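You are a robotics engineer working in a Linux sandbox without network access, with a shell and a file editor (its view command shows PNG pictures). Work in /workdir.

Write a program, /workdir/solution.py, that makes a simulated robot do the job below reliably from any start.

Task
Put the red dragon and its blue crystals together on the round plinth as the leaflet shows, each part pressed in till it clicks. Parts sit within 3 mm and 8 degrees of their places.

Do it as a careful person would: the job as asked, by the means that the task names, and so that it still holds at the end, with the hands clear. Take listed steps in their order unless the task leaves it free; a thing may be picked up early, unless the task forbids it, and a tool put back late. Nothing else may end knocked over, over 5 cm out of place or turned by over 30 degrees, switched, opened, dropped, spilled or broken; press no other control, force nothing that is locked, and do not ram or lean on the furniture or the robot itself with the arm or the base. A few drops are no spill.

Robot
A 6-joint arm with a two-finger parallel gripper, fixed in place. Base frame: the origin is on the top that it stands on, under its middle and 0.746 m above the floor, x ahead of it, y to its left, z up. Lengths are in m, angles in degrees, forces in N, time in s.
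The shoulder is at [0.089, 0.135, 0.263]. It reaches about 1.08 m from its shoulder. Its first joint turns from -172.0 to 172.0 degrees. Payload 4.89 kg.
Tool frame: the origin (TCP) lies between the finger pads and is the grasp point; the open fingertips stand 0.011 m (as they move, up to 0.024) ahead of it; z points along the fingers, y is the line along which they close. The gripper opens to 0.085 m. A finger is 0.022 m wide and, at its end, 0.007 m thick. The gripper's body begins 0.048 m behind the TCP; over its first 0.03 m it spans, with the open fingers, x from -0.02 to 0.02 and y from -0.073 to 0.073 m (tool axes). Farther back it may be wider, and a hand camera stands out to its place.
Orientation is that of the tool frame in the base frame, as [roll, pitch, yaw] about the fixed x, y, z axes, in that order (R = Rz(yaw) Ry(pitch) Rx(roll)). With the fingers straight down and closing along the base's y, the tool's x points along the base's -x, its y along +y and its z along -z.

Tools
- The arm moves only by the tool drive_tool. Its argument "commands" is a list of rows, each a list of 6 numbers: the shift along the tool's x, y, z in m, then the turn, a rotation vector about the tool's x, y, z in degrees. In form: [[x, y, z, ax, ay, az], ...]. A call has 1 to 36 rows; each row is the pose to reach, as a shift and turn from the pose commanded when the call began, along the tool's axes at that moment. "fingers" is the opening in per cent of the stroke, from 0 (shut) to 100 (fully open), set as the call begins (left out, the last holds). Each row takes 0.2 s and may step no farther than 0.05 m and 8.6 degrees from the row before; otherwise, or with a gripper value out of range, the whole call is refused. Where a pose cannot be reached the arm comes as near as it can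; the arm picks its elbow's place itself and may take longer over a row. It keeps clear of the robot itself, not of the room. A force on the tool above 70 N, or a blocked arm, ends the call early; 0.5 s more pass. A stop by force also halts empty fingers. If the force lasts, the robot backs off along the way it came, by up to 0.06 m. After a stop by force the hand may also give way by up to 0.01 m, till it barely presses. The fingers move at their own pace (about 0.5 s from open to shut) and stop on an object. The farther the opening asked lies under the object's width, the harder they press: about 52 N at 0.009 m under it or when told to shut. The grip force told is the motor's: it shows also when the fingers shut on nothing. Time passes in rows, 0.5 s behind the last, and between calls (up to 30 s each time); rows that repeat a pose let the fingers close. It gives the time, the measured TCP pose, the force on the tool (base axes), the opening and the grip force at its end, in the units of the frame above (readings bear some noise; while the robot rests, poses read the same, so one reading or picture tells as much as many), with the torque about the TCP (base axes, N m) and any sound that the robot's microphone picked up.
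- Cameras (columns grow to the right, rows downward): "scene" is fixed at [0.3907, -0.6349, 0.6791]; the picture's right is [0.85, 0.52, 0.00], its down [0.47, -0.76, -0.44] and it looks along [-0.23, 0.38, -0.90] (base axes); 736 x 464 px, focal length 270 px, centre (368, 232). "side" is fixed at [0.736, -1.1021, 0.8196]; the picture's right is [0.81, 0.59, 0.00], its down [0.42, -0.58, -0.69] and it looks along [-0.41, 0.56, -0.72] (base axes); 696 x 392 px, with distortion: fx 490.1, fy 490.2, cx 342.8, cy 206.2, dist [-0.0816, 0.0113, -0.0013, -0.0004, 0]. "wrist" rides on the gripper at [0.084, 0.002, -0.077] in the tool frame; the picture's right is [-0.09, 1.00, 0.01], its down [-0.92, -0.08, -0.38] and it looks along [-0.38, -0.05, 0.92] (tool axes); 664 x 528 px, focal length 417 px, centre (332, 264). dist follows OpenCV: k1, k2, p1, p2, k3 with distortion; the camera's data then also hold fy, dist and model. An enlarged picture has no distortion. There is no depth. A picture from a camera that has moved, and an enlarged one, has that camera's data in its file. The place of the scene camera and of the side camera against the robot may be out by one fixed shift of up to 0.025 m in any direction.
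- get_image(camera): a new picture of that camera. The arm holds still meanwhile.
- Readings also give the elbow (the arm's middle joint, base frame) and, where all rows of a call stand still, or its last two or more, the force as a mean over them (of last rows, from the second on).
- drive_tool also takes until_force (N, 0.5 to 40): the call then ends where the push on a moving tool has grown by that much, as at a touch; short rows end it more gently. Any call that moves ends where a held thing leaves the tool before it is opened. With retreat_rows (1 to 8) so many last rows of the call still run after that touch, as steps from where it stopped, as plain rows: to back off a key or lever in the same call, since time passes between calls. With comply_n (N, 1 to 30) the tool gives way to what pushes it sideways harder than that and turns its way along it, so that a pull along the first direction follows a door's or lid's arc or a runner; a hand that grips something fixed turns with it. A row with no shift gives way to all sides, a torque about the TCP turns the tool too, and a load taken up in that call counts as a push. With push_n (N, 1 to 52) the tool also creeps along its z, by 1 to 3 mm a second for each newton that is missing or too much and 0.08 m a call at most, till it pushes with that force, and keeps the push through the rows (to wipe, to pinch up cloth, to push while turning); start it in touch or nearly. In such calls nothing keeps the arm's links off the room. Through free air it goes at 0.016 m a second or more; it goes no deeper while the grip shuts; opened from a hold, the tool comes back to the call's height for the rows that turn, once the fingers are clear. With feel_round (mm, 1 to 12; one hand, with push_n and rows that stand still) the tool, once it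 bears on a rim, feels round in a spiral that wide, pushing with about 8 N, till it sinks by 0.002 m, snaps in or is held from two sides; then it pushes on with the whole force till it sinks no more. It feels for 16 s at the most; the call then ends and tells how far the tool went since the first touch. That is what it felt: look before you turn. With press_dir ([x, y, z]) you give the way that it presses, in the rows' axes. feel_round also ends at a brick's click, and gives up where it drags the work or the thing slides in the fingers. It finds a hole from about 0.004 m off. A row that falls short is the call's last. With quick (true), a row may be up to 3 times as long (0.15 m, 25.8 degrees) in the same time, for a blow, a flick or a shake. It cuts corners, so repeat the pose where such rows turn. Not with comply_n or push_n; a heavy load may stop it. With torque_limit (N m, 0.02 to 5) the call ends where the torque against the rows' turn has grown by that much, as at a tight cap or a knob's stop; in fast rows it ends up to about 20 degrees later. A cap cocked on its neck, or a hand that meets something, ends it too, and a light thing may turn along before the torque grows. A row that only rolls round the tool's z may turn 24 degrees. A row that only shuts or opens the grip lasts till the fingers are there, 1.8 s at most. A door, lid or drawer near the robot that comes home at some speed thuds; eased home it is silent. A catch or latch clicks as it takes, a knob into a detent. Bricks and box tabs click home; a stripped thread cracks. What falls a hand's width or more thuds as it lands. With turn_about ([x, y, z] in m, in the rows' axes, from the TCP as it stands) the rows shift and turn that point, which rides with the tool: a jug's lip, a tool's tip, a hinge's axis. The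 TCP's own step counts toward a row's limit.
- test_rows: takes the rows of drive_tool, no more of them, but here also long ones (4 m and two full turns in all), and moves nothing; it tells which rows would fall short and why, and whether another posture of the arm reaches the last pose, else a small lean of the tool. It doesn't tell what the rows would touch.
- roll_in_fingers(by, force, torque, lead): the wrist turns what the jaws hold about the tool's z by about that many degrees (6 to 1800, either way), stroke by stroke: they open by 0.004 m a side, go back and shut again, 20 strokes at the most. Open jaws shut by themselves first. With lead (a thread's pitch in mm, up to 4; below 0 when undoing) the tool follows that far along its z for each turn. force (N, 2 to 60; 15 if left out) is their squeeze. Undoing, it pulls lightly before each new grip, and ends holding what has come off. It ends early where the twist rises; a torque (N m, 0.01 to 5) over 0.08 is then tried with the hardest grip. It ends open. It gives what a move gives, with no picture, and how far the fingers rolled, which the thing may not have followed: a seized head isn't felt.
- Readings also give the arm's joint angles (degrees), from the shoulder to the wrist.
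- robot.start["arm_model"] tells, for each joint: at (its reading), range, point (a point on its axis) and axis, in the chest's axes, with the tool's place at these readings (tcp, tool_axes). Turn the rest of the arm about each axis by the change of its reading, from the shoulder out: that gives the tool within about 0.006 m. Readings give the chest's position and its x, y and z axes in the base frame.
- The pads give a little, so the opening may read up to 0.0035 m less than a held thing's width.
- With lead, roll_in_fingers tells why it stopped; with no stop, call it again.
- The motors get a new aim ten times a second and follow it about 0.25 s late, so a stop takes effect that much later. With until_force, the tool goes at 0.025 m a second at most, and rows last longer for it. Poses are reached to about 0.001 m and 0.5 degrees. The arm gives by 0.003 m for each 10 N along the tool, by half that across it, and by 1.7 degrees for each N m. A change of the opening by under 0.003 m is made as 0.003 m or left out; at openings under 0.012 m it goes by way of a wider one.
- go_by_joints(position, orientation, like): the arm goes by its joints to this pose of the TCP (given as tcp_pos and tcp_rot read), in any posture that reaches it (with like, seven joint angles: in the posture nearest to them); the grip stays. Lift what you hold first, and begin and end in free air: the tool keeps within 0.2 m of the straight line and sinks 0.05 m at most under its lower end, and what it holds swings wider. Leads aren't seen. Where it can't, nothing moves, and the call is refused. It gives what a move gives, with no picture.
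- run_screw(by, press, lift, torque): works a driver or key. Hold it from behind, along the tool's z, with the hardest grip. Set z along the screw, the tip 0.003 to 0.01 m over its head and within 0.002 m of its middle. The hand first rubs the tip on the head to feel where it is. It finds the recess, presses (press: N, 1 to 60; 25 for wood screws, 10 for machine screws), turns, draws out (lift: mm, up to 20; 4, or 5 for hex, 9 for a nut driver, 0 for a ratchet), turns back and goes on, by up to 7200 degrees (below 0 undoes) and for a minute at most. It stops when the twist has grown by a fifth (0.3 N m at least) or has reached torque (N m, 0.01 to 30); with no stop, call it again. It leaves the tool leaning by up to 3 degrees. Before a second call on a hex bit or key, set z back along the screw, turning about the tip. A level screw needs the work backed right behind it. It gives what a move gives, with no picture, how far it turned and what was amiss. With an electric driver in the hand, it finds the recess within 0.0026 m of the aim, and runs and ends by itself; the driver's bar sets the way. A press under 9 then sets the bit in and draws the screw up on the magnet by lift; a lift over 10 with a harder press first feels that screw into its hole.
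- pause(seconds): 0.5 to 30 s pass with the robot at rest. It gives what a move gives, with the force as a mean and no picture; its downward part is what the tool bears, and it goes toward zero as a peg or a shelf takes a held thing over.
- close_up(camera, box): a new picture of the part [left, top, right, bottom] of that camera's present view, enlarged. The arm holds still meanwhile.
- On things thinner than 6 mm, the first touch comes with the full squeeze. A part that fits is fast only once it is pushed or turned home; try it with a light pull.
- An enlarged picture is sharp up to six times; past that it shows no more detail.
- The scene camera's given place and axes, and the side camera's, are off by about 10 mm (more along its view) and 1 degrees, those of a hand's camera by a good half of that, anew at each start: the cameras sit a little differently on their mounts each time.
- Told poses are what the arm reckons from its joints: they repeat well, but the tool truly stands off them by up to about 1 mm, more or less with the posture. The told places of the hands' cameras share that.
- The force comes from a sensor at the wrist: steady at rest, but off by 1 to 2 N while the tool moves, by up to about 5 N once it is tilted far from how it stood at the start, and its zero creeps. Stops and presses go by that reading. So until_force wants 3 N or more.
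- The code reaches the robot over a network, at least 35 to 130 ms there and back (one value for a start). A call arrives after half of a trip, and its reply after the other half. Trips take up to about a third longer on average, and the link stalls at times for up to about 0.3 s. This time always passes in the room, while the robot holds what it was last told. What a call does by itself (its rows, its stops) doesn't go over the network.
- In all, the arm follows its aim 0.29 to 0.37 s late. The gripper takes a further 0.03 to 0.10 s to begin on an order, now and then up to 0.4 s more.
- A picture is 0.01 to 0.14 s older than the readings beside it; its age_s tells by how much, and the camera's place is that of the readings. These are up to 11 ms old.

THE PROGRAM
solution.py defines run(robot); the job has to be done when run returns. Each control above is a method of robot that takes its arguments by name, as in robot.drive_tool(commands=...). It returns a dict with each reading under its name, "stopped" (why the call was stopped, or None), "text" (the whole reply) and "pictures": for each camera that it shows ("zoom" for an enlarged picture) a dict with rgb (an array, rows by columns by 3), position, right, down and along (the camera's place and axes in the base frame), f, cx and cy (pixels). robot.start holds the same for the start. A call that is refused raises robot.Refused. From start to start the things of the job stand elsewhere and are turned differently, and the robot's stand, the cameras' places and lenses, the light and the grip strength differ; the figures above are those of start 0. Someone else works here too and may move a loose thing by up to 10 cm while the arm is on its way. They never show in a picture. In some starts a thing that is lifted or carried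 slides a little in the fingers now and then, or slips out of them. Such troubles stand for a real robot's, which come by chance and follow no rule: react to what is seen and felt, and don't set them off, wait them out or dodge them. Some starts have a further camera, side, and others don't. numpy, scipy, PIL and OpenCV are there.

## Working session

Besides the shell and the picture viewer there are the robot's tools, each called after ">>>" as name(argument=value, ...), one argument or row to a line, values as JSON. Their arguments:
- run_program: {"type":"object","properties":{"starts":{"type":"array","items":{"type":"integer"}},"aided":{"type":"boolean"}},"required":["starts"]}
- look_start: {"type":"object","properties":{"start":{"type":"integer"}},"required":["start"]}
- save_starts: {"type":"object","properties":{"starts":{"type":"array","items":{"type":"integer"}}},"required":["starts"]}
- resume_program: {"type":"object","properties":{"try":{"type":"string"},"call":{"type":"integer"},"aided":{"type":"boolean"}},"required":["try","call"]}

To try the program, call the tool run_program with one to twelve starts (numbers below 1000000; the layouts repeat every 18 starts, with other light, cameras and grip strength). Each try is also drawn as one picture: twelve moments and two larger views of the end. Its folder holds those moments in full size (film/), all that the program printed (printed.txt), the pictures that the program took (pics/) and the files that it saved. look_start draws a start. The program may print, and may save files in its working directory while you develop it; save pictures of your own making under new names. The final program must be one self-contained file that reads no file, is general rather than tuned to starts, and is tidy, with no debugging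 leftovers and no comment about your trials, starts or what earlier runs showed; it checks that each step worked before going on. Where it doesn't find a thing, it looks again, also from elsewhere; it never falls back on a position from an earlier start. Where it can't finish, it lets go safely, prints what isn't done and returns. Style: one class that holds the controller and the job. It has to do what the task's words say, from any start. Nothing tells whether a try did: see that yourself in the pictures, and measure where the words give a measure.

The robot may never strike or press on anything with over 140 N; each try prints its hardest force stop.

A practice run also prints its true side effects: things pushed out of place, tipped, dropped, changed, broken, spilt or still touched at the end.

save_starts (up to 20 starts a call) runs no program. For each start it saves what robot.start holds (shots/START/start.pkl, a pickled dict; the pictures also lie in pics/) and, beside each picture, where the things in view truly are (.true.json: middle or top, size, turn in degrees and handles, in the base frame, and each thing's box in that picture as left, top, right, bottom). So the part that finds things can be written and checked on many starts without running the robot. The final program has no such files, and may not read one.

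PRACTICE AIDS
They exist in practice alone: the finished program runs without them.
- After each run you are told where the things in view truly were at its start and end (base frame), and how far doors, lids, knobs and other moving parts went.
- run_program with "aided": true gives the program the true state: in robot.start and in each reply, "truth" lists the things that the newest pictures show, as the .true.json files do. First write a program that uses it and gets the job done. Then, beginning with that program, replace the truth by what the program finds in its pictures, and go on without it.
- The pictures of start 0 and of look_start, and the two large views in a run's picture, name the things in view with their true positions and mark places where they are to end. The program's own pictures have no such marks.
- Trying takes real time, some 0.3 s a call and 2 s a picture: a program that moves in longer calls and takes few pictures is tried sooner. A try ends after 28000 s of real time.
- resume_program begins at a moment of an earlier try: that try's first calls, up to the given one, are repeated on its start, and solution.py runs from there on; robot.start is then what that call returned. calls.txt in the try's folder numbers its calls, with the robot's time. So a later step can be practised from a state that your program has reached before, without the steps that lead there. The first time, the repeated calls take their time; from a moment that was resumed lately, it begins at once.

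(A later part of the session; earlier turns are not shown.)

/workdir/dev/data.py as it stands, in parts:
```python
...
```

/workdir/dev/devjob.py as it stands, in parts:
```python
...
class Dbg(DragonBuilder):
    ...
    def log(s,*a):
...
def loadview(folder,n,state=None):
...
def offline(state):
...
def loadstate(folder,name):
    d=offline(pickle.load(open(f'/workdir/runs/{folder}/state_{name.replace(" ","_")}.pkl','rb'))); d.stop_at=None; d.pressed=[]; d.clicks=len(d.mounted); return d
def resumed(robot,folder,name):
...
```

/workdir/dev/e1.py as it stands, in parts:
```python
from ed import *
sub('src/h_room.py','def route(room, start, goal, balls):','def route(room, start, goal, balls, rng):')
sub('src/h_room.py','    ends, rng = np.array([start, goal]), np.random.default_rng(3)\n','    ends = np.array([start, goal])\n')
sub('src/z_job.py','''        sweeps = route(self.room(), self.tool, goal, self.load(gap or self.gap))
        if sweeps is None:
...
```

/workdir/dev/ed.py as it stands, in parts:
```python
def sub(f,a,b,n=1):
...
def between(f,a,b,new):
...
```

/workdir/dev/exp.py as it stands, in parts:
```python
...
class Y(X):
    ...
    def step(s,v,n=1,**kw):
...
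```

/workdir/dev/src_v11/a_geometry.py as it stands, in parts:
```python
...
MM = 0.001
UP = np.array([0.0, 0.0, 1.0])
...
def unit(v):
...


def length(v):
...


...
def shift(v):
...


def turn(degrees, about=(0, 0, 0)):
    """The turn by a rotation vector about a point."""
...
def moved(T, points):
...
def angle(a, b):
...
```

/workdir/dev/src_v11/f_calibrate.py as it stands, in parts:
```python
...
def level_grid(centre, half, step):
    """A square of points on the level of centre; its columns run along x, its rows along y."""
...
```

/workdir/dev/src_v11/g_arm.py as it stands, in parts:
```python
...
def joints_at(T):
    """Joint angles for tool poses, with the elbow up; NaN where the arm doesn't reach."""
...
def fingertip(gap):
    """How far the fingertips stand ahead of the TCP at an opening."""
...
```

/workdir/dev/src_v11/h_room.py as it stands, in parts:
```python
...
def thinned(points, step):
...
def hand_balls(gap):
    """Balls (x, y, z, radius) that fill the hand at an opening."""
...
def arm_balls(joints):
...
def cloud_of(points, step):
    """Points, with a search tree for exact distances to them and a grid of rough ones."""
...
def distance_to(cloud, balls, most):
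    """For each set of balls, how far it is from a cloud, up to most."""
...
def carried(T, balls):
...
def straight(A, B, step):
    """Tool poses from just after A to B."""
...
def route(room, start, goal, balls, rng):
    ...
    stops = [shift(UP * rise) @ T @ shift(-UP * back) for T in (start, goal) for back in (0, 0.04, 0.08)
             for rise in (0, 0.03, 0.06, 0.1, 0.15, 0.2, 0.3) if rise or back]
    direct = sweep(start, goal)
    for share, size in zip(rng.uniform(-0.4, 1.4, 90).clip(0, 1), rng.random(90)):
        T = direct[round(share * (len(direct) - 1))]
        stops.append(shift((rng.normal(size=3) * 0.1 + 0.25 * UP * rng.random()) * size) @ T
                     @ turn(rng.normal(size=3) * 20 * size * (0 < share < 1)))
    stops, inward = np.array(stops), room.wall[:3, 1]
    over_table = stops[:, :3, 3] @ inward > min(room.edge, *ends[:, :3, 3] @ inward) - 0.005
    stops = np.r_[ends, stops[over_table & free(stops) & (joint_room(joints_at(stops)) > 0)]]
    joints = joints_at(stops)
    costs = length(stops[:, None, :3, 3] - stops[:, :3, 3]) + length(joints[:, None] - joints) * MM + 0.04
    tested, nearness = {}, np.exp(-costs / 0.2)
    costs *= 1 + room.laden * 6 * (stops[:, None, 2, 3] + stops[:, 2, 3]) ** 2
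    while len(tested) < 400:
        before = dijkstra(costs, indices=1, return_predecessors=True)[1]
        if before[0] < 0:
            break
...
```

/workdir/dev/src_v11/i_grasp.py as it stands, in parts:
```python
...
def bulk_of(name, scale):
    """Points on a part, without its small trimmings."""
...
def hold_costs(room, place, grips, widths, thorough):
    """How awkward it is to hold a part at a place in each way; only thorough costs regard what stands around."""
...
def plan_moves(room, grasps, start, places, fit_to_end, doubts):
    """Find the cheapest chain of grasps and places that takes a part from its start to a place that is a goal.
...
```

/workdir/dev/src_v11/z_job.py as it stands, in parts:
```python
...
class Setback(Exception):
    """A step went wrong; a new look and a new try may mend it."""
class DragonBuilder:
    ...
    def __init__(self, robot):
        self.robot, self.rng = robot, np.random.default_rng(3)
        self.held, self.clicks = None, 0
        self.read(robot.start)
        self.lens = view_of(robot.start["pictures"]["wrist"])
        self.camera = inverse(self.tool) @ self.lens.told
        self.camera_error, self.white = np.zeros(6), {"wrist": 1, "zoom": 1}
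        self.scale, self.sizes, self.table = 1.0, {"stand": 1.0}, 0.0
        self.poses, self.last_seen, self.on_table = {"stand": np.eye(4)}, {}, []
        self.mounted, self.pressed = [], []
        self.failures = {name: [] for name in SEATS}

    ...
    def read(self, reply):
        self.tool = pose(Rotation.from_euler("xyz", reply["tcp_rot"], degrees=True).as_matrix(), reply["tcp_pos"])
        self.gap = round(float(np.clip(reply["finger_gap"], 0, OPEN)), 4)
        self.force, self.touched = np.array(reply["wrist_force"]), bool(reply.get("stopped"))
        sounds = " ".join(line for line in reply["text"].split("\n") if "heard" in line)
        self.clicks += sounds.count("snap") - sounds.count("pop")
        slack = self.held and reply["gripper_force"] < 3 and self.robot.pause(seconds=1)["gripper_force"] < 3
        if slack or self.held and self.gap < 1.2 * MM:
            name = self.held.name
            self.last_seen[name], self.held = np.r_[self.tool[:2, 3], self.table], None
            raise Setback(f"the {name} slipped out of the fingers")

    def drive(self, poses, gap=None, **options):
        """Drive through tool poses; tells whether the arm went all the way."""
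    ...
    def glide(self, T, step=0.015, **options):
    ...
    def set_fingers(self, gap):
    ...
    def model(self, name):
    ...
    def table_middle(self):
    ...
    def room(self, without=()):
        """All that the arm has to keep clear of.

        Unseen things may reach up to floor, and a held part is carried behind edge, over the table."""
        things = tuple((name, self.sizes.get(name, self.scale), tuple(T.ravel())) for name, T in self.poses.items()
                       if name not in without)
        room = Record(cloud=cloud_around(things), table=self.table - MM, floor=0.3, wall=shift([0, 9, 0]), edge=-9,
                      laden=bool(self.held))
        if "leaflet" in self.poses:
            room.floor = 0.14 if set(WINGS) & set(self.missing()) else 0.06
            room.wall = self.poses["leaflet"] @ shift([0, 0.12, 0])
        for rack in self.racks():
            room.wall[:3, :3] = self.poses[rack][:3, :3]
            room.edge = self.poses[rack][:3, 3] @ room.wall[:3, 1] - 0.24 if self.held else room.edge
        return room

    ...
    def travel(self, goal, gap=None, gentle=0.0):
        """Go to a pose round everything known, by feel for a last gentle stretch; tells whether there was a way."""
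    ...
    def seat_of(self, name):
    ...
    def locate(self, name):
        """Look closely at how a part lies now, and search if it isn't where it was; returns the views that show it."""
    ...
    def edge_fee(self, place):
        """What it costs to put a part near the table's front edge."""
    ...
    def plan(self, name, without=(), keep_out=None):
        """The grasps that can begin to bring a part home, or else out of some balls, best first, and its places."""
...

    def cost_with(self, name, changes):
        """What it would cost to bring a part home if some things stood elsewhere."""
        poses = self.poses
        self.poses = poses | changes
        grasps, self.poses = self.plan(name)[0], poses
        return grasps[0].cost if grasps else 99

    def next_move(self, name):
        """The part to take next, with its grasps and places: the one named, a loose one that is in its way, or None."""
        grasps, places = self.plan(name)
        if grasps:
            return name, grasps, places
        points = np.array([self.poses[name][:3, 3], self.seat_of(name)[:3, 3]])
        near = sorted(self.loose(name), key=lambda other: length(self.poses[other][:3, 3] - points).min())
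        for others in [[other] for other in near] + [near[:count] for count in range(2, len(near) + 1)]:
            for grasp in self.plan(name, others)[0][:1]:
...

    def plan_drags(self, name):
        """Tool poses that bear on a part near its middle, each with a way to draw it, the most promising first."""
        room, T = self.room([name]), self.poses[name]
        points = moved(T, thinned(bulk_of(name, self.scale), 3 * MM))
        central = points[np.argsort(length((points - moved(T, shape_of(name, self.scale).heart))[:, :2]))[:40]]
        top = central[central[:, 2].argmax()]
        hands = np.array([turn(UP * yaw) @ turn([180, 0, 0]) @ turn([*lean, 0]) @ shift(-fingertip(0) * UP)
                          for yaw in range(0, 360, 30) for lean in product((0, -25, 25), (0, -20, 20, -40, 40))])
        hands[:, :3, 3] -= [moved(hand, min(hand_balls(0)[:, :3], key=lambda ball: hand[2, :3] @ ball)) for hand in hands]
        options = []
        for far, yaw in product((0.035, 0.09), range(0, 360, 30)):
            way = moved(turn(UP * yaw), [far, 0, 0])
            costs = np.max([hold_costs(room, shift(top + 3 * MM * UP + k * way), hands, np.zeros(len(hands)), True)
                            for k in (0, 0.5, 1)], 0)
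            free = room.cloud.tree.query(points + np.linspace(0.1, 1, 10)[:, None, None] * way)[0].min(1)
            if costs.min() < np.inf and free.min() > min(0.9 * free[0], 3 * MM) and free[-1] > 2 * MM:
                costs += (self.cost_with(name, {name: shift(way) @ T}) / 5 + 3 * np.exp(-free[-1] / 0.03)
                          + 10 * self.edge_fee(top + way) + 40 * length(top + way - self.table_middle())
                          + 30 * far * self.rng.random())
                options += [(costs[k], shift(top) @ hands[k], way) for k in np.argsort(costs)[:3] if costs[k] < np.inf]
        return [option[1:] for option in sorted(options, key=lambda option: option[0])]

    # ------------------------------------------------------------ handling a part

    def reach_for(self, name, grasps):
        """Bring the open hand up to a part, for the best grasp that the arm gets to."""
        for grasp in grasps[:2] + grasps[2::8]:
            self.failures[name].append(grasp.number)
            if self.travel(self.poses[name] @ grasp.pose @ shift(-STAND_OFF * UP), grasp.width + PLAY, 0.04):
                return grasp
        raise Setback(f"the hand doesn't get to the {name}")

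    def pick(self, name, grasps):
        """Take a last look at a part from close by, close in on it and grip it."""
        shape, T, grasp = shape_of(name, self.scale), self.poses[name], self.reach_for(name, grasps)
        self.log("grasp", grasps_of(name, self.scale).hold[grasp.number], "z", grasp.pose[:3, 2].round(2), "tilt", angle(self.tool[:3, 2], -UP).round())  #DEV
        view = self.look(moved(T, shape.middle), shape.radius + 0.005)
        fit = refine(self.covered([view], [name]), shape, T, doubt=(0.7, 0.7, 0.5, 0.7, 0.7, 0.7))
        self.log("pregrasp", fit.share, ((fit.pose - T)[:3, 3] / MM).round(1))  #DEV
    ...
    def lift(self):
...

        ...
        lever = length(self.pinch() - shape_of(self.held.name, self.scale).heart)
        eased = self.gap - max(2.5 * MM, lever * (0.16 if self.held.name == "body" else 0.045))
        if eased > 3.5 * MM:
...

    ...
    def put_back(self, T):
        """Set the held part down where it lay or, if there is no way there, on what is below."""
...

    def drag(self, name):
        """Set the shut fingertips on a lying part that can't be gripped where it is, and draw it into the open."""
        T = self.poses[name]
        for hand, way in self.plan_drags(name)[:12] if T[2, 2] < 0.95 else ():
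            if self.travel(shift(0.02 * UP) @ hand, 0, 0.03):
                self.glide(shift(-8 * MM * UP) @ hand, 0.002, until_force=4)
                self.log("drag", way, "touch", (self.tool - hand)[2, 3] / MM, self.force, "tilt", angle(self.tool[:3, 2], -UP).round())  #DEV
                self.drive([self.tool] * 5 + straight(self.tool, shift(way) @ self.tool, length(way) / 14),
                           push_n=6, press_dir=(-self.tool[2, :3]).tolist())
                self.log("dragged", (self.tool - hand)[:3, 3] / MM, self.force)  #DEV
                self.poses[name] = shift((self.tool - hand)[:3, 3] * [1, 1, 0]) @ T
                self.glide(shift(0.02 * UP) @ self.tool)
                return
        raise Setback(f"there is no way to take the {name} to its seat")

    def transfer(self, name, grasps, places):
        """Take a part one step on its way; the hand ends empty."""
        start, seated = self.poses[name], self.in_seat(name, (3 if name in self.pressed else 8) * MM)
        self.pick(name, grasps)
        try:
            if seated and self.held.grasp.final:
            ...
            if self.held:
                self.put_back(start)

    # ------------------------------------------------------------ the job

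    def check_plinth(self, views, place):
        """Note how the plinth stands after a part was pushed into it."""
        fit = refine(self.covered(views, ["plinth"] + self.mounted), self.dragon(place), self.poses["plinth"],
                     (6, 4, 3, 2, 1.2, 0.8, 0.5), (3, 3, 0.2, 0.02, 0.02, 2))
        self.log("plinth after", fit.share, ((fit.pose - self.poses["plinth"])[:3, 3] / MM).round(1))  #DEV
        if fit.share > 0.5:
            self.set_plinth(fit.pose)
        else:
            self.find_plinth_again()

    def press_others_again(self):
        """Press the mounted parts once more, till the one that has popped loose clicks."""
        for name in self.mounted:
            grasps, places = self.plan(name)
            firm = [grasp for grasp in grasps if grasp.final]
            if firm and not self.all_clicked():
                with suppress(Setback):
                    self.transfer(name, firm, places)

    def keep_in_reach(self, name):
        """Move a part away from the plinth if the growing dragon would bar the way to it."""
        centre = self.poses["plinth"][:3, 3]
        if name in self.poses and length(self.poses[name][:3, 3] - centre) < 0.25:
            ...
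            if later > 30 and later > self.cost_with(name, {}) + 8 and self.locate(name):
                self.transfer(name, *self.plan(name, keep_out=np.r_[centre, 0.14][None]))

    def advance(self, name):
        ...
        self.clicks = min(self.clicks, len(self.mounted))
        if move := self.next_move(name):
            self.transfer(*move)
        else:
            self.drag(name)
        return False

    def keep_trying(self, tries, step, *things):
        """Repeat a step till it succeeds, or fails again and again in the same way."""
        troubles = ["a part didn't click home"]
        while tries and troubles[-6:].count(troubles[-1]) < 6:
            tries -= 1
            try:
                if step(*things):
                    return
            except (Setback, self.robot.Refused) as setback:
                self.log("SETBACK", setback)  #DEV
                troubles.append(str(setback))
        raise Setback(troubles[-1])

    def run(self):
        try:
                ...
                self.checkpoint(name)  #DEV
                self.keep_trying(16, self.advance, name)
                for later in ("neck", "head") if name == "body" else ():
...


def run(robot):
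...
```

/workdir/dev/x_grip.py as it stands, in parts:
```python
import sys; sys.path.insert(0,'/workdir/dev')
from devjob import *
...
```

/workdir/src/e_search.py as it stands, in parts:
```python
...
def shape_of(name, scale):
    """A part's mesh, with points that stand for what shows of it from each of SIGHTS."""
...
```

```bash
cd /workdir && cat > /tmp/e2.py <<'EOF'
import sys; sys.path.insert(0,'/workdir/dev')
from ed import *
f='src/z_job.py'
between(f,'    def next_move(self, name):','    # ------------------------------------------------------------ handling a part','''    def plan_drags(self, name):
        """Ways to draw a part along by a fingertip near its middle, the most promising first.

        Each comes with the hand's pose, balls that fill the space it takes, and the loose parts in that space."""
        loose, T = self.loose(name), self.poses[name]
        room, points = self.room([name, *loose]), moved(T, thinned(bulk_of(name, self.scale), 3 * MM))
        clouds = {other: cloud_of(moved(self.poses[other], self.model(other).skin), 0.01) for other in loose}
        central = points[np.argsort(length((points - moved(T, shape_of(name, self.scale).heart))[:, :2]))[:40]]
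        top, inward, drags = central[central[:, 2].argmax()], room.wall[:3, 1], []
        hands = np.array([turn(UP * yaw) @ turn([180, 0, 0]) @ turn([*lean, 0]) @ shift(-fingertip(0) * UP)
                          for yaw in range(0, 360, 30) for lean in product((0, -25, 25), (0, -20, 20, -40, 40))])
        hands[:, :3, 3] -= [moved(hand, min(hand_balls(0)[:, :3], key=lambda ball: hand[2, :3] @ ball)) for hand in hands]

        def passes(track, cloud):
            free = cloud.tree.query(track)[0].min(1)
            return free.min() > min(0.9 * free[0], 3 * MM) and free[-1] > 2 * MM

        for far, yaw in product((0.035, 0.07, 0.11, 0.16), range(0, 360, 20)):
            way = moved(turn(UP * yaw), [far, 0, 0])
            track = points + np.arange(3 * MM, far, 3 * MM)[:, None, None] * unit(way)
            if not passes(track, room.cloud) or way @ inward < min(room.edge + 0.06 - top @ inward, 0):
                continue
            stations = np.array([shift(top + 3 * MM * UP + k * way) for k in np.linspace(0, 1, 4)])
            costs = np.max([hold_costs(room, station, hands, np.zeros(len(hands)), True) for station in stations], 0)
            if costs.min() < np.inf:
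                costs += (self.cost_with(name, {name: shift(way) @ T}, loose) / 3 + 30 * far * self.rng.random()
                          + 10 * self.edge_fee(top + way) + 40 * length(top + way - self.table_middle())
                          + sum(4 * np.exp(-length(top + way - spot) / 0.03) for spot in self.dragged_from))
            for k in np.argsort(costs)[:min(3, np.isfinite(costs).sum())]:
                balls = carried(stations @ hands[k], hand_balls(0))
                blockers = [other for other, cloud in clouds.items()
                            if not passes(track, cloud) or distance_to(cloud, balls, 0.01).min() < 2 * MM]
                space = np.r_[balls.reshape(-1, 4), np.pad(thinned(track.reshape(-1, 3), 0.015), ((0, 0), (0, 1)))]
                drags.append(Record(hand=shift(top) @ hands[k], way=way, space=space, blockers=blockers,
                                    cost=costs[k] + 4 * len(blockers)))
        return sorted(drags, key=lambda drag: drag.cost)

''')
sub(f,'''    def cost_with(self, name, changes):
        """What it would cost to bring a part home if some things stood elsewhere."""''','''    def cost_with(self, name, changes, without=()):
        """What it would cost to bring a part home if some things stood elsewhere or were gone."""''')
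sub(f,"grasps, self.poses = self.plan(name)[0], poses","grasps, self.poses = self.plan(name, without)[0], poses")
between(f,'    def drag(self, name):','    def transfer(self','''    def drag(self, name):
        """Set the shut fingertips on a lying part that can't be gripped where it is, and draw it into the open."""
        T = self.poses[name]
        for drag in self.plan_drags(name)[:40] if T[2, 2] < 0.95 else ():
            self.log("drag option", drag.way, drag.cost, drag.blockers)  #DEV
            if self.clear_away(drag.blockers, drag.space):
                return
            if not drag.blockers and self.travel(shift(0.02 * UP) @ drag.hand, 0, 0.03):
                self.glide(shift(-8 * MM * UP) @ drag.hand, 0.002, until_force=4)
                self.log("drag", drag.way, "touch", (self.tool - drag.hand)[2, 3] / MM, self.force, "tilt", angle(self.tool[:3, 2], -UP).round())  #DEV
                self.drive([self.tool] * 5 + straight(self.tool, shift(drag.way) @ self.tool, length(drag.way) / 14),
                           push_n=6, press_dir=(-self.tool[2, :3]).tolist())
                self.log("dragged", (self.tool - drag.hand)[:3, 3] / MM, self.force)  #DEV
                self.poses[name] = shift((self.tool - drag.hand)[:3, 3] * [1, 1, 0]) @ T
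                self.dragged_from.append(drag.hand[:3, 3])
                self.glide(shift(0.02 * UP) @ self.tool)
                return
        raise Setback(f"there is no way to take the {name} to its seat")

''')
sub(f,'''                self.put_back(start)

''','''                self.put_back(start)

    def clear_away(self, names, keep_out):
        """Move one of some loose parts out of some balls, and see where it has come to lie; tells whether one was taken."""
        for name in names:
            grasps, places = self.plan(name, keep_out=keep_out)
            if grasps:
                with suppress(Setback):
                    self.transfer(name, grasps, places)
                self.locate(name)
                return True
        return False

    def make_way(self, name):
        """Clear away a loose part that keeps the hand from a part or from its seat; tells whether there was one."""
        points = np.array([self.poses[name][:3, 3], self.seat_of(name)[:3, 3]])
        near = sorted(self.loose(name), key=lambda other: length(self.poses[other][:3, 3] - points).min())
        for others in [[other] for other in near] + [near[:count] for count in range(2, len(near) + 1)]:
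            for grasp in self.plan(name, others)[0][:1]:
                T = (self.poses[name] @ grasp.pose)[None]
                keep_out = np.r_[carried(T, hand_balls(OPEN))[0], arm_balls(joints_at(T))[0], np.c_[points, [0.08, 0.12]]]
                if self.clear_away(others, keep_out):
                    return True
        return False

''')
sub(f,"self.transfer(name, *self.plan(name, keep_out=np.r_[centre, 0.14][None]))","self.clear_away([name], np.r_[centre, 0.14][None])")
sub(f,'''        if move := self.next_move(name):
            self.transfer(*move)
        else:
            self.drag(name)''','''        grasps, places = self.plan(name)
        if grasps:
            self.transfer(name, grasps, places)
        elif not self.make_way(name):
            self.drag(name)''')
between(f,'    def keep_trying(self','    def run(self):','''    def keep_trying(self, tries, step, *things):
        """Repeat a step till it succeeds, or fails again and again in the same way."""
        troubles = []
        while len(troubles) < tries and (len(troubles) < 10 or len(set(troubles[-10:])) > 1 or not troubles[-1]):
            try:
                if step(*things):
                    return
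                troubles.append("")
            except (Setback, self.robot.Refused) as setback:
                self.log("SETBACK", setback)  #DEV
                troubles.append(str(setback))
        raise Setback(troubles[-1] or "a part didn't click home")

''')
sub(f,"self.keep_trying(16, self.advance, name)","self.keep_trying(50, self.advance, name)")
sub(f,"self.mounted, self.pressed = [], []","self.mounted, self.pressed, self.dragged_from = [], [], []")
sub(f,"room.edge = self.poses[rack][:3, 3] @ room.wall[:3, 1] - 0.24 if self.held else room.edge","room.edge = self.poses[rack][:3, 3] @ room.wall[:3, 1] - 0.24")
sub('src/h_room.py',"over_table = stops[:, :3, 3] @ inward > min(room.edge, *ends[:, :3, 3] @ inward) - 0.005\n    stops = np.r_[ends, stops[over_table & free(stops)","overboard = room.laden & (stops[:, :3, 3] @ inward < min(room.edge, *ends[:, :3, 3] @ inward) - 0.005)\n    stops = np.r_[ends, stops[~overboard & free(stops)")
sub(f,'''np.r_[self.tool[:2, 3], self.table], None
''','''np.r_[self.tool[:2, 3], self.table], None
            self.set_fingers(self.gap + PLAY)
''')
sub(f,"eased = self.gap - max(","eased = min(self.gap, self.held.grasp.width) - max(")
EOF
python3 /tmp/e2.py; cat dev/ed.py; cd dev; cat > t67.py <<'EOF'
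from devjob import *
import time
for f,n in [('064_start328',93),('064_start328',134),('064_start328',143),('064_start338',197),('064_start338',206)]:
    v=loadview(f,n); d=offline(v.state); d.log=lambda *a:None; d.dragged_from=[]
    t=time.time(); D=d.plan_drags('left wing'); print(f,n,len(D),round(time.time()-t))
    for x in D[:12:3]: print('  ',x.way.round(3),round(x.cost,1),x.blockers,round(d.cost_with('left wing',{'left wing':shift(x.way)@d.poses['left wing']},d.loose('left wing'))))
    for o in D[0].blockers:
        g,p=d.plan(o,keep_out=D[0].space); print('  move',o,g[0].cost if g else None)
EOF
python3 t67.py
```

```text
def sub(f,a,b,n=1):
    f='/workdir/'+f; s=open(f).read(); assert s.count(a)>=1,(f,a); assert n==0 or s.count(a)==n,(f,a,s.count(a)); open(f,'w').write(s.replace(a,b))
def between(f,a,b,new):
    f='/workdir/'+f; s=open(f).read(); i=s.index(a); j=s.index(b,i) if b else len(s); open(f,'w').write(s[:i]+new+s[j:])
064_start328 93 48 30
   [0.027 0.022 0.   ] 44.5 [] 99
   [0.033 0.012 0.   ] 44.7 [] 99
   [0.018 0.03  0.   ] 44.9 [] 99
   [0.018 0.03  0.   ] 44.9 [] 99
064_start328 134 67 25
   [0.11 0.   0.  ] 33.6 [] 55
   [0.16 0.   0.  ] 38.1 ['neck'] 33
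   [-0.006 -0.034  0.   ] 44.1 [] 99
   [0.07 0.   0.  ] 44.4 [] 99
064_start328 143 25 16
   [0.033 0.012 0.   ] 41.8 [] 99
   [0.027 0.022 0.   ] 42.6 [] 99
   [0.027 0.022 0.   ] 42.9 [] 99
   [-0.018 -0.03   0.   ] 43.2 [] 99
064_start338 197 63 27
   [0.103 0.038 0.   ] 36.0 [] 43
   [0.033 0.012 0.   ] 39.6 [] 99
   [0.027 0.022 0.   ] 40.3 [] 99
   [0.006 0.034 0.   ] 40.5 [] 99
064_start338 206 21 19
   [0.033 0.012 0.   ] 41.5 [] 99
   [-0.035  0.     0.   ] 41.6 [] 99
   [-0.07  0.    0.  ] 43.4 [] 99
   [0.066 0.024 0.   ] 44.6 [] 99
```

```bash
cd /workdir/dev && grep -n "def plan_drags" -A38 ../src/z_job.py | head -50; cat > t68.py <<'EOF'
from devjob import *
import time
def simulate(d,name):
    for step in range(10):
        g,p=d.plan(name)
        if g: print('   graspable',round(g[0].cost,1)); return True
        if d.plan(name,d.loose(name))[0]: print('   graspable after make_way'); return True
        D=d.plan_drags(name)
        for x in D[:40]:
            done=False
            for o in x.blockers:
                g,p=d.plan(o,keep_out=x.space)
                if g:
                    d.poses[o]=p[plan_moves.chain[0]].pose; print('   moved',o,'to',p[plan_moves.chain[0]].on,d.poses[o][:3,3].round(2),round(g[0].cost)); done=True; break
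            if not x.blockers:
                d.poses[name]=shift(x.way)@d.poses[name]; d.dragged_from.append(x.hand[:3,3]); r=d.room()
                print('   drag',x.way.round(3),round(x.cost,1),'to',(x.hand[:3,3]+x.way).round(2),'edge',round((x.hand[:3,3]+x.way)@r.wall[:3,1]-r.edge,3),flush=True); done=True
            if done: break
        else: print('   STUCK'); return False
if __name__=='__main__':
  for f,n in [('064_start328',93),('064_start328',143),('064_start338',206)]:
    v=loadview(f,n); d=offline(v.state); d.log=lambda *a:None; d.dragged_from=[]
    print(f,n); simulate(d,'left wing')
EOF
timeout 560 python3 t68.py
```

```text
505:    def plan_drags(self, name):
506-        """Ways to draw a part along by a fingertip near its middle, the most promising first.
507-
508-        Each comes with the hand's pose, balls that fill the space it takes, and the loose parts in that space."""
509-        loose, T = self.loose(name), self.poses[name]
510-        room, points = self.room([name, *loose]), moved(T, thinned(bulk_of(name, self.scale), 3 * MM))
511-        clouds = {other: cloud_of(moved(self.poses[other], self.model(other).skin), 0.01) for other in loose}
512-        central = points[np.argsort(length((points - moved(T, shape_of(name, self.scale).heart))[:, :2]))[:40]]
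513-        top, inward, drags = central[central[:, 2].argmax()], room.wall[:3, 1], []
514-        hands = np.array([turn(UP * yaw) @ turn([180, 0, 0]) @ turn([*lean, 0]) @ shift(-fingertip(0) * UP)
515-                          for yaw in range(0, 360, 30) for lean in product((0, -25, 25), (0, -20, 20, -40, 40))])
516-        hands[:, :3, 3] -= [moved(hand, min(hand_balls(0)[:, :3], key=lambda ball: hand[2, :3] @ ball)) for hand in hands]
517-
518-        def passes(track, cloud):
519-            free = cloud.tree.query(track)[0].min(1)
520-            return free.min() > min(0.9 * free[0], 3 * MM) and free[-1] > 2 * MM
521-
522-        for far, yaw in product((0.035, 0.07, 0.11, 0.16), range(0, 360, 20)):
523-            way = moved(turn(UP * yaw), [far, 0, 0])
524-            track = points + np.arange(3 * MM, far, 3 * MM)[:, None, None] * unit(way)
525-            if not passes(track, room.cloud) or way @ inward < min(room.edge + 0.06 - top @ inward, 0):
526-                continue
527-            stations = np.array([shift(top + 3 * MM * UP + k * way) for k in np.linspace(0, 1, 4)])
528-            costs = np.max([hold_costs(room, station, hands, np.zeros(len(hands)), True) for station in stations], 0)
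529-            if costs.min() < np.inf:
530-                costs += (self.cost_with(name, {name: shift(way) @ T}, loose) / 3 + 30 * far * self.rng.random()
531-                          + 10 * self.edge_fee(top + way) + 40 * length(top + way - self.table_middle())
532-                          + sum(4 * np.exp(-length(top + way - spot) / 0.03) for spot in self.dragged_from))
533-            for k in np.argsort(costs)[:min(3, np.isfinite(costs).sum())]:
534-                balls = carried(stations @ hands[k], hand_balls(0))
535-                blockers = [other for other, cloud in clouds.items()
536-                            if not passes(track, cloud) or distance_to(cloud, balls, 0.01).min() < 2 * MM]
537-                space = np.r_[balls.reshape(-1, 4), np.pad(thinned(track.reshape(-1, 3), 0.015), ((0, 0), (0, 1)))]
538-                drags.append(Record(hand=shift(top) @ hands[k], way=way, space=space, blockers=blockers,
539-                                    cost=costs[k] + 4 * len(blockers)))
540-        return sorted(drags, key=lambda drag: drag.cost)
541-
542-    # ------------------------------------------------------------ handling a part
543-
064_start328 93
   drag [0.027 0.022 0.   ] 44.5 to [ 0.11 -0.3   0.03] edge 0.195
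   moved neck to table [-0.03 -0.69  0.01] 8
   drag [0.07 0.   0.  ] 34.3 to [ 0.18 -0.3   0.03] edge 0.122
   graspable 33.3
064_start328 143
   drag [0.033 0.012 0.   ] 41.8 to [-0.01 -0.44  0.03] edge 0.306
   drag [-0.018 -0.03   0.   ] 43.7 to [-0.03 -0.46  0.03] edge 0.325
   drag [-0.027 -0.022  0.   ] 44.1 to [-0.05 -0.49  0.03] edge 0.346
   drag [0.027 0.022 0.   ] 45.6 to [-0.02 -0.46  0.03] edge 0.32
   drag [-0.027 -0.022  0.   ] 46.0 to [-0.05 -0.49  0.03] edge 0.346
   drag [0.018 0.03  0.   ] 49.3 to [-0.03 -0.46  0.03] edge 0.329
   drag [0.012 0.069 0.   ] 46.3 to [-0.02 -0.4   0.03] edge 0.321
   drag [0.018 0.03  0.   ] 45.6 to [-0.01 -0.36  0.03] edge 0.308
   drag [0.027 0.022 0.   ] 44.9 to [ 0.02 -0.34  0.03] edge 0.282
   drag [0.027 0.022 0.   ] 45.1 to [ 0.05 -0.32  0.03] edge 0.251
064_start338 206
   drag [0.033 0.012 0.   ] 41.5 to [ 0.17 -0.29  0.04] edge 0.188
   drag [0.018 0.03  0.   ] 42.3 to [ 0.18 -0.26  0.04] edge 0.175
   drag [ 0.006 -0.034  0.   ] 43.3 to [ 0.18 -0.3   0.04] edge 0.171
   drag [-0.16  0.    0.  ] 44.3 to [ 0.03 -0.29  0.04] edge 0.322
   drag [-0.012 -0.069  0.   ] 43.0 to [ 0.02 -0.36  0.04] edge 0.34
   drag [ 0.027 -0.022  0.   ] 42.0 to [ 0.05 -0.39  0.04] edge 0.315
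   drag [ 0.012 -0.069  0.   ] 40.8 to [ 0.05 -0.45  0.04] edge 0.311
   moved neck to table [ 0.03 -0.76  0.01] 13
   drag [ 0.028 -0.158  0.   ] 24.8 to [ 0.08 -0.61  0.04] edge 0.296
   graspable 43.3
```

```bash
cd /workdir && grep -n "def level_grid" -A5 src/a_geometry.py && cat > /tmp/e3.py <<'EOF'
import sys; sys.path.insert(0,'/workdir/dev')
from ed import *
f='src/z_job.py'
between(f,'    def plan_drags(self, name):','    # ------------------------------------------------------------ handling a part','''    def ways_out(self, name, room, points):
        """Shifts of a lying part, first those that bring it nearest, round all fixed things, to where it can be gripped."""
        middle, ways = points.mean(0), level_grid(np.zeros(3), 0.36, 0.01).reshape(-1, 3)
        free = np.isinf(room.cloud.tree.query(points + ways[:, None], distance_upper_bound=3.5 * MM)[0]).all(1)
        inside = (middle + ways) @ room.wall[:3, 1] - room.edge
        ways = ways[free & (inside > 0.06)]
        links = cKDTree(ways).sparse_distance_matrix(cKDTree(ways), 0.015)
        far = dijkstra(links, indices=np.flatnonzero(length(ways) < length(ways).min() + 0.03), min_only=True)
        goals, costs = [], np.full(len(ways), np.inf)
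        for k in np.argsort(far)[:np.isfinite(far).sum()]:
            if len(goals) < 70 and (length(ways[goals] - ways[k]) > 0.035).all() and length(ways[k]) > 0.02:
                goals.append(k)
                cost = self.cost_with(name, {name: shift(ways[k]) @ self.poses[name]}, self.loose(name))
                cost += 12 * self.edge_fee(middle + ways[k]) + 40 * length(middle + ways[k] - self.table_middle())
                costs = np.minimum(costs, cost + 60 * dijkstra(links, indices=k))
        costs += sum(5 * np.exp(-length((middle + ways - spot)[:, :2]) / 0.02) for spot in self.dragged_from)
        return [way for way in ways[np.argsort(costs)] if 0.018 < length(way) < 0.16]

    def plan_drags(self, name):
        """Yield straight ways to draw a part along by a fingertip near its middle, the most promising first.

        Each comes with the hand's pose, balls that fill the space it takes, and the loose parts in that space."""
        loose, T = self.loose(name), self.poses[name]
        room, points = self.room([name, *loose]), moved(T, thinned(bulk_of(name, self.scale), 4 * MM))
        clouds = {other: cloud_of(moved(self.poses[other], self.model(other).skin), 0.01) for other in loose}
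        central = points[np.argsort(length((points - moved(T, shape_of(name, self.scale).heart))[:, :2]))[:24]]
        top = central[central[:, 2].argmax()]
        hands = np.array([turn(UP * yaw) @ turn([180, 0, 0]) @ turn([*lean, 0]) @ shift(-fingertip(0) * UP)
                          for yaw in range(0, 360, 30) for lean in product((0, -25, 25), (0, -20, 20, -40, 40))])
        hands[:, :3, 3] -= [moved(hand, min(hand_balls(0)[:, :3], key=lambda ball: hand[2, :3] @ ball)) for hand in hands]

        def passes(track, cloud):
            free = cloud.tree.query(track, distance_upper_bound=4 * MM)[0].min(1)
            return free.min() > min(0.9 * free[0], 2 * MM) and free[-1] > 2 * MM

        for way in self.ways_out(name, room, points):
            track = points + np.arange(3 * MM, length(way), 3 * MM)[:, None, None] * unit(way)
            if not passes(track, room.cloud):
                continue
            stations = np.array([shift(top + 3 * MM * UP + k * way) for k in np.linspace(0, 1, 4)])
            costs = np.max([hold_costs(room, station, hands, np.zeros(len(hands)), True) for station in stations], 0)
            for k in np.argsort(costs)[:min(3, np.isfinite(costs).sum())]:
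                balls = carried(stations @ hands[k], hand_balls(0))
                space = np.r_[balls.reshape(-1, 4), np.pad(thinned(track.reshape(-1, 3), 0.015), ((0, 0), (0, 1)))]
                yield Record(hand=shift(top) @ hands[k], start=points.mean(0), way=way, space=space, blockers=[
                    other for other, cloud in clouds.items()
                    if not passes(track, cloud) or distance_to(cloud, balls, 0.01).min() < 2 * MM])

''')
sub(f,"for drag in self.plan_drags(name)[:40] if","for drag in islice(self.plan_drags(name), 90) if")
sub(f,"drag.way, drag.cost, drag.blockers","drag.way, drag.blockers")
sub(f,"self.dragged_from.append(drag.hand[:3, 3])","self.dragged_from.append(drag.start)")
EOF
python3 /tmp/e3.py; cd dev; sed -i 's/for x in D\[:40\]/for x in islice(D,90)/; s/d.dragged_from.append(x.hand\[:3,3\])/d.dragged_from.append(x.start)/; s/round(x.cost,1),/time.strftime("%M:%S"),/' t68.py; timeout 570 python3 t68.py
```

```text
064_start328 93
python3.13: can't open file '/tmp/e3.py': [Errno 2] No such file or directory
Traceback (most recent call last):
  File "/workdir/dev/t68.py", line 23, in <module>
    print(f,n); simulate(d,'left wing')
                ~~~~~~~~^^^^^^^^^^^^^^^
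  File "/workdir/dev/t68.py", line 16, in simulate
    d.poses[name]=shift(x.way)@d.poses[name]; d.dragged_from.append(x.start); r=d.room()
                                                                    ^^^^^^^
AttributeError: 'types.SimpleNamespace' object has no attribute 'start'
```

```bash
cd /workdir; grep -n "def level_grid" -A4 src/*.py; cat > /tmp/e3.py <<'EOF'
import sys; sys.path.insert(0,'/workdir/dev')
from ed import *
f='src/z_job.py'
between(f,'    def plan_drags(self, name):','    # ------------------------------------------------------------ handling a part','''    def ways_out(self, name, room, points):
        """Shifts of a lying part, first those that bring it nearest, round all fixed things, to where it can be gripped."""
        middle, ways = points.mean(0), level_grid(np.zeros(3), 0.36, 0.01).reshape(-1, 3)
        free = np.isinf(room.cloud.tree.query(points + ways[:, None], distance_upper_bound=3.5 * MM)[0]).all(1)
        inside = (middle + ways) @ room.wall[:3, 1] - room.edge
        ways = ways[free & (inside > 0.06)]
        links = cKDTree(ways).sparse_distance_matrix(cKDTree(ways), 0.015).tocsr()
        far = dijkstra(links, indices=np.flatnonzero(length(ways) < length(ways).min() + 0.03), min_only=True)
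        goals, costs = [], np.full(len(ways), np.inf)
        for k in np.argsort(far)[:np.isfinite(far).sum()]:
            if len(goals) < 70 and (length(ways[goals] - ways[k]) > 0.035).all() and length(ways[k]) > 0.02:
                goals.append(k)
                cost = self.cost_with(name, {name: shift(ways[k]) @ self.poses[name]}, self.loose(name))
                cost += 12 * self.edge_fee(middle + ways[k]) + 40 * length(middle + ways[k] - self.table_middle())
                costs = np.minimum(costs, cost + 60 * dijkstra(links, indices=k))
        costs += sum(5 * np.exp(-length((middle + ways - spot)[:, :2]) / 0.02) for spot in self.dragged_from)
        return [way for way in ways[np.argsort(costs)] if 0.018 < length(way) < 0.16]

    def plan_drags(self, name):
        """Yield straight ways to draw a part along by a fingertip near its middle, the most promising first.

        Each comes with the hand's pose, balls that fill the space it takes, and the loose parts in that space."""
        loose, T = self.loose(name), self.poses[name]
        room, points = self.room([name, *loose]), moved(T, thinned(bulk_of(name, self.scale), 4 * MM))
        clouds = {other: cloud_of(moved(self.poses[other], self.model(other).skin), 0.01) for other in loose}
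        central = points[np.argsort(length((points - moved(T, shape_of(name, self.scale).heart))[:, :2]))[:24]]
        top = central[central[:, 2].argmax()]
        hands = np.array([turn(UP * yaw) @ turn([180, 0, 0]) @ turn([*lean, 0]) @ shift(-fingertip(0) * UP)
                          for yaw in range(0, 360, 30) for lean in product((0, -25, 25), (0, -20, 20, -40, 40))])
        hands[:, :3, 3] -= [moved(hand, min(hand_balls(0)[:, :3], key=lambda ball: hand[2, :3] @ ball)) for hand in hands]

        def passes(track, cloud):
            free = cloud.tree.query(track, distance_upper_bound=4 * MM)[0].min(1)
            return free.min() > min(0.9 * free[0], 2 * MM) and free[-1] > 2 * MM

        for way in self.ways_out(name, room, points):
            track = points + np.arange(3 * MM, length(way), 3 * MM)[:, None, None] * unit(way)
            if not passes(track, room.cloud):
                continue
            stations = np.array([shift(top + 3 * MM * UP + k * way) for k in np.linspace(0, 1, 4)])
            costs = np.max([hold_costs(room, station, hands, np.zeros(len(hands)), True) for station in stations], 0)
            for k in np.argsort(costs)[:min(3, np.isfinite(costs).sum())]:
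                balls = carried(stations @ hands[k], hand_balls(0))
                space = np.r_[balls.reshape(-1, 4), np.pad(thinned(track.reshape(-1, 3), 0.015), ((0, 0), (0, 1)))]
                yield Record(hand=shift(top) @ hands[k], start=points.mean(0), way=way, space=space, blockers=[
                    other for other, cloud in clouds.items()
                    if not passes(track, cloud) or distance_to(cloud, balls, 0.01).min() < 2 * MM])

''')
sub(f,"for drag in self.plan_drags(name)[:40] if","for drag in islice(self.plan_drags(name), 90) if")
sub(f,"drag.way, drag.cost, drag.blockers","drag.way, drag.blockers")
sub(f,"self.dragged_from.append(drag.hand[:3, 3])","self.dragged_from.append(drag.start)")
EOF
python3 /tmp/e3.py; cd dev; timeout 570 python3 t68.py
```

```text
src/f_calibrate.py:3:def level_grid(centre, half, step):
src/f_calibrate.py-4-    """A square of points on the level of centre; its columns run along x, its rows along y."""
src/f_calibrate.py-5-    along = np.arange(-half, half, step)
src/f_calibrate.py-6-    return np.stack(np.meshgrid(along, along, [0.0]), -1)[:, :, 0] + centre
src/f_calibrate.py-7-
064_start328 93
   moved neck to table [-0.03 -0.69  0.01] 8
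   moved head to table [ 0.15 -0.68  0.  ] 8
   drag [0.15 0.04 0.  ] 44:10 to [ 0.23 -0.28  0.03] edge 0.069
   graspable 32.9
064_start328 143
   drag [0.03 0.   0.  ] 44:32 to [-0.01 -0.46  0.03] edge 0.305
   graspable 56.6
064_start338 206
   drag [-0.09 -0.01  0.  ] 44:47 to [ 0.05 -0.31  0.04] edge 0.309
   drag [ 0.   -0.16  0.  ] 45:01 to [ 0.05 -0.46  0.04] edge 0.321
   moved neck to table [ 0.03 -0.28  0.01] 13
   drag [ 0.04 -0.15  0.  ] 45:40 to [ 0.08 -0.62  0.04] edge 0.3
   graspable 42.1
```

```bash
cd /workdir; cat > /tmp/e4.py <<'EOF'
import sys; sys.path.insert(0,'/workdir/dev')
from ed import *
f='src/z_job.py'
sub(f,'''        goals, costs = [], np.full(len(ways), np.inf)
''','''        fees = np.array([6 * self.edge_fee(place) + 10 * length(place - self.table_middle()) for place in middle + ways])
        goals, costs = [], np.full(len(ways), np.inf)
''')
sub(f,'''                cost += 12 * self.edge_fee(middle + ways[k]) + 40 * length(middle + ways[k] - self.table_middle())
                costs = np.minimum(costs, cost + 60 * dijkstra(links, indices=k))
        costs += sum(''','''                costs = np.minimum(costs, cost + fees[k] + 80 * dijkstra(links, indices=k))
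        costs += fees + sum(''')
EOF
python3 /tmp/e4.py; cd dev; timeout 570 python3 t68.py; cat sol_dev.py; grep -n "checkpoint" ../runs/064_start328/log.txt ../runs/064_start338/log.txt
```

```text
064_start328 93
   drag [0.04 0.03 0.  ] 46:31 to [ 0.12 -0.29  0.03] edge 0.179
   drag [0.02 0.   0.  ] 46:49 to [ 0.15 -0.29  0.03] edge 0.156
   moved neck to table [-0.03 -0.69  0.01] 11
   drag [0.05 0.01 0.  ] 47:25 to [ 0.2  -0.28  0.03] edge 0.106
   graspable 53.8
064_start328 143
   drag [0.03 0.   0.  ] 47:47 to [-0.01 -0.46  0.03] edge 0.305
   graspable 56.6
064_start338 206
   drag [-0.09 -0.01  0.  ] 48:04 to [ 0.05 -0.31  0.04] edge 0.309
   drag [ 0.02 -0.15  0.  ] 48:19 to [ 0.06 -0.46  0.04] edge 0.306
   moved neck to table [ 0.03 -0.76  0.01] 13
   drag [ 0.02 -0.15  0.  ] 49:05 to [ 0.07 -0.61  0.03] edge 0.309
   graspable 43.6
import sys,resource; sys.path.insert(0,'/workdir/dev')
from devjob import *
def run(robot):
    sys.stdout,out=open('log.txt','w'),sys.stdout
    try: Dbg(Count(robot)).run()
    except Exception: traceback.print_exc(file=sys.stdout)
    sys.stdout.flush(); sys.stdout=out; L=open('log.txt').readlines()
    print(L[-1][:150].strip(),'| setbacks',sum('SETBACK' in l for l in L),'MB',resource.getrusage(0).ru_maxrss//1000,'cpu',round(time.process_time()))
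../runs/064_start328/log.txt:13:[145s p30] === checkpoint crystal call 96
../runs/064_start328/log.txt:71:[338s p52] === checkpoint body call 223
../runs/064_start328/log.txt:112:[456s p66] === checkpoint tail call 311
../runs/064_start328/log.txt:150:[559s p79] === checkpoint right wing call 382
../runs/064_start328/log.txt:174:[637s p87] === checkpoint left wing call 434
../runs/064_start338/log.txt:16:[148s p31] === checkpoint crystal call 96
../runs/064_start338/log.txt:110:[381s p59] === checkpoint body call 260
../runs/064_start338/log.txt:168:[535s p78] === checkpoint tail call 369
../runs/064_start338/log.txt:222:[700s p95] === checkpoint right wing call 474
../runs/064_start338/log.txt:252:[770s p103] === checkpoint left wing call 528
```

```bash
cd /workdir; sed -i 's/d.stop_at=None; d.pressed=\[\];/d.stop_at=None; d.pressed=[]; d.dragged_from=[];/' dev/devjob.py; cat > dev/mkresume.sh <<'EOF'
#!/bin/bash
# usage: mkresume.sh folder "name"
cat > /workdir/solution.py <<EOT
import sys,resource; sys.path.insert(0,'/workdir/dev')
from devjob import *
def run(robot):
    sys.stdout,out=open('log.txt','w'),sys.stdout
    try:
        d=resumed(robot,'$1','$2')
        for name in list(SEATS)[list(SEATS).index('$2'):]:
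            d.checkpoint(name); d.keep_trying(50,d.advance,name)
        print('done')
    except Exception: traceback.print_exc(file=sys.stdout)
    sys.stdout.flush(); sys.stdout=out; L=open('log.txt').readlines()
    print(L[-1][:150].strip(),'| setbacks',sum('SETBACK' in l for l in L))
EOT
EOF
chmod +x dev/mkresume.sh; bash dev/mkresume.sh 064_start328 "left wing"; cat solution.py
```

```text
import sys,resource; sys.path.insert(0,'/workdir/dev')
from devjob import *
def run(robot):
    sys.stdout,out=open('log.txt','w'),sys.stdout
    try:
        d=resumed(robot,'064_start328','left wing')
        for name in list(SEATS)[list(SEATS).index('left wing'):]:
            d.checkpoint(name); d.keep_trying(50,d.advance,name)
        print('done')
    except Exception: traceback.print_exc(file=sys.stdout)
    sys.stdout.flush(); sys.stdout=out; L=open('log.txt').readlines()
    print(L[-1][:150].strip(),'| setbacks',sum('SETBACK' in l for l in L))
```

>>> resume_program(
  try="064_start328",
  call=434,
  aided=true,
)

```text
start 328: the program ran to its end; ended at 1353 s after 455 calls; force stops 0; side effects: none; picture: runs/065_start328/film.png
truly, at the start (base frame, m): dragon plinth middle [0.051, -0.566, 0.01], turned -15.0 degrees; crystal cluster middle [0.002, -0.25, 0.007], turned 114.0 degrees; dragon body middle [0.28, -0.731, 0.021], turned -9.0 degrees; dragon tail middle [0.277, -0.516, 0.017], turned -99.0 degrees; dragon wing middle [0.045, -0.827, 0.062], turned 88.0 degrees; dragon wing middle [0.061, -0.349, 0.062], turned 88.0 degrees; dragon neck middle [0.185, -0.319, 0.006], turned 11.0 degrees; dragon head middle [0.228, -0.196, 0.006], turned 161.0 degrees
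truly, at the end (base frame, m): dragon plinth middle [0.05, -0.568, 0.01], turned -15.0 degrees; crystal cluster middle [0.072, -0.623, 0.039], turned -105.0 degrees; dragon body middle [0.053, -0.56, 0.051], turned -15.0 degrees; dragon tail middle [0.082, -0.506, 0.102], turned -16.0 degrees; dragon wing middle [-0.006, -0.544, 0.125], turned -16.0 degrees; dragon wing middle [0.112, -0.575, 0.125], turned -13.0 degrees; dragon neck middle [0.044, -0.592, 0.102], turned -15.0 degrees; dragon head middle [0.04, -0.608, 0.142], turned -15.0 degrees; leaflet middle [-0.209, -0.563, 0.135], turned 90.0 degrees
done | setbacks 0
```

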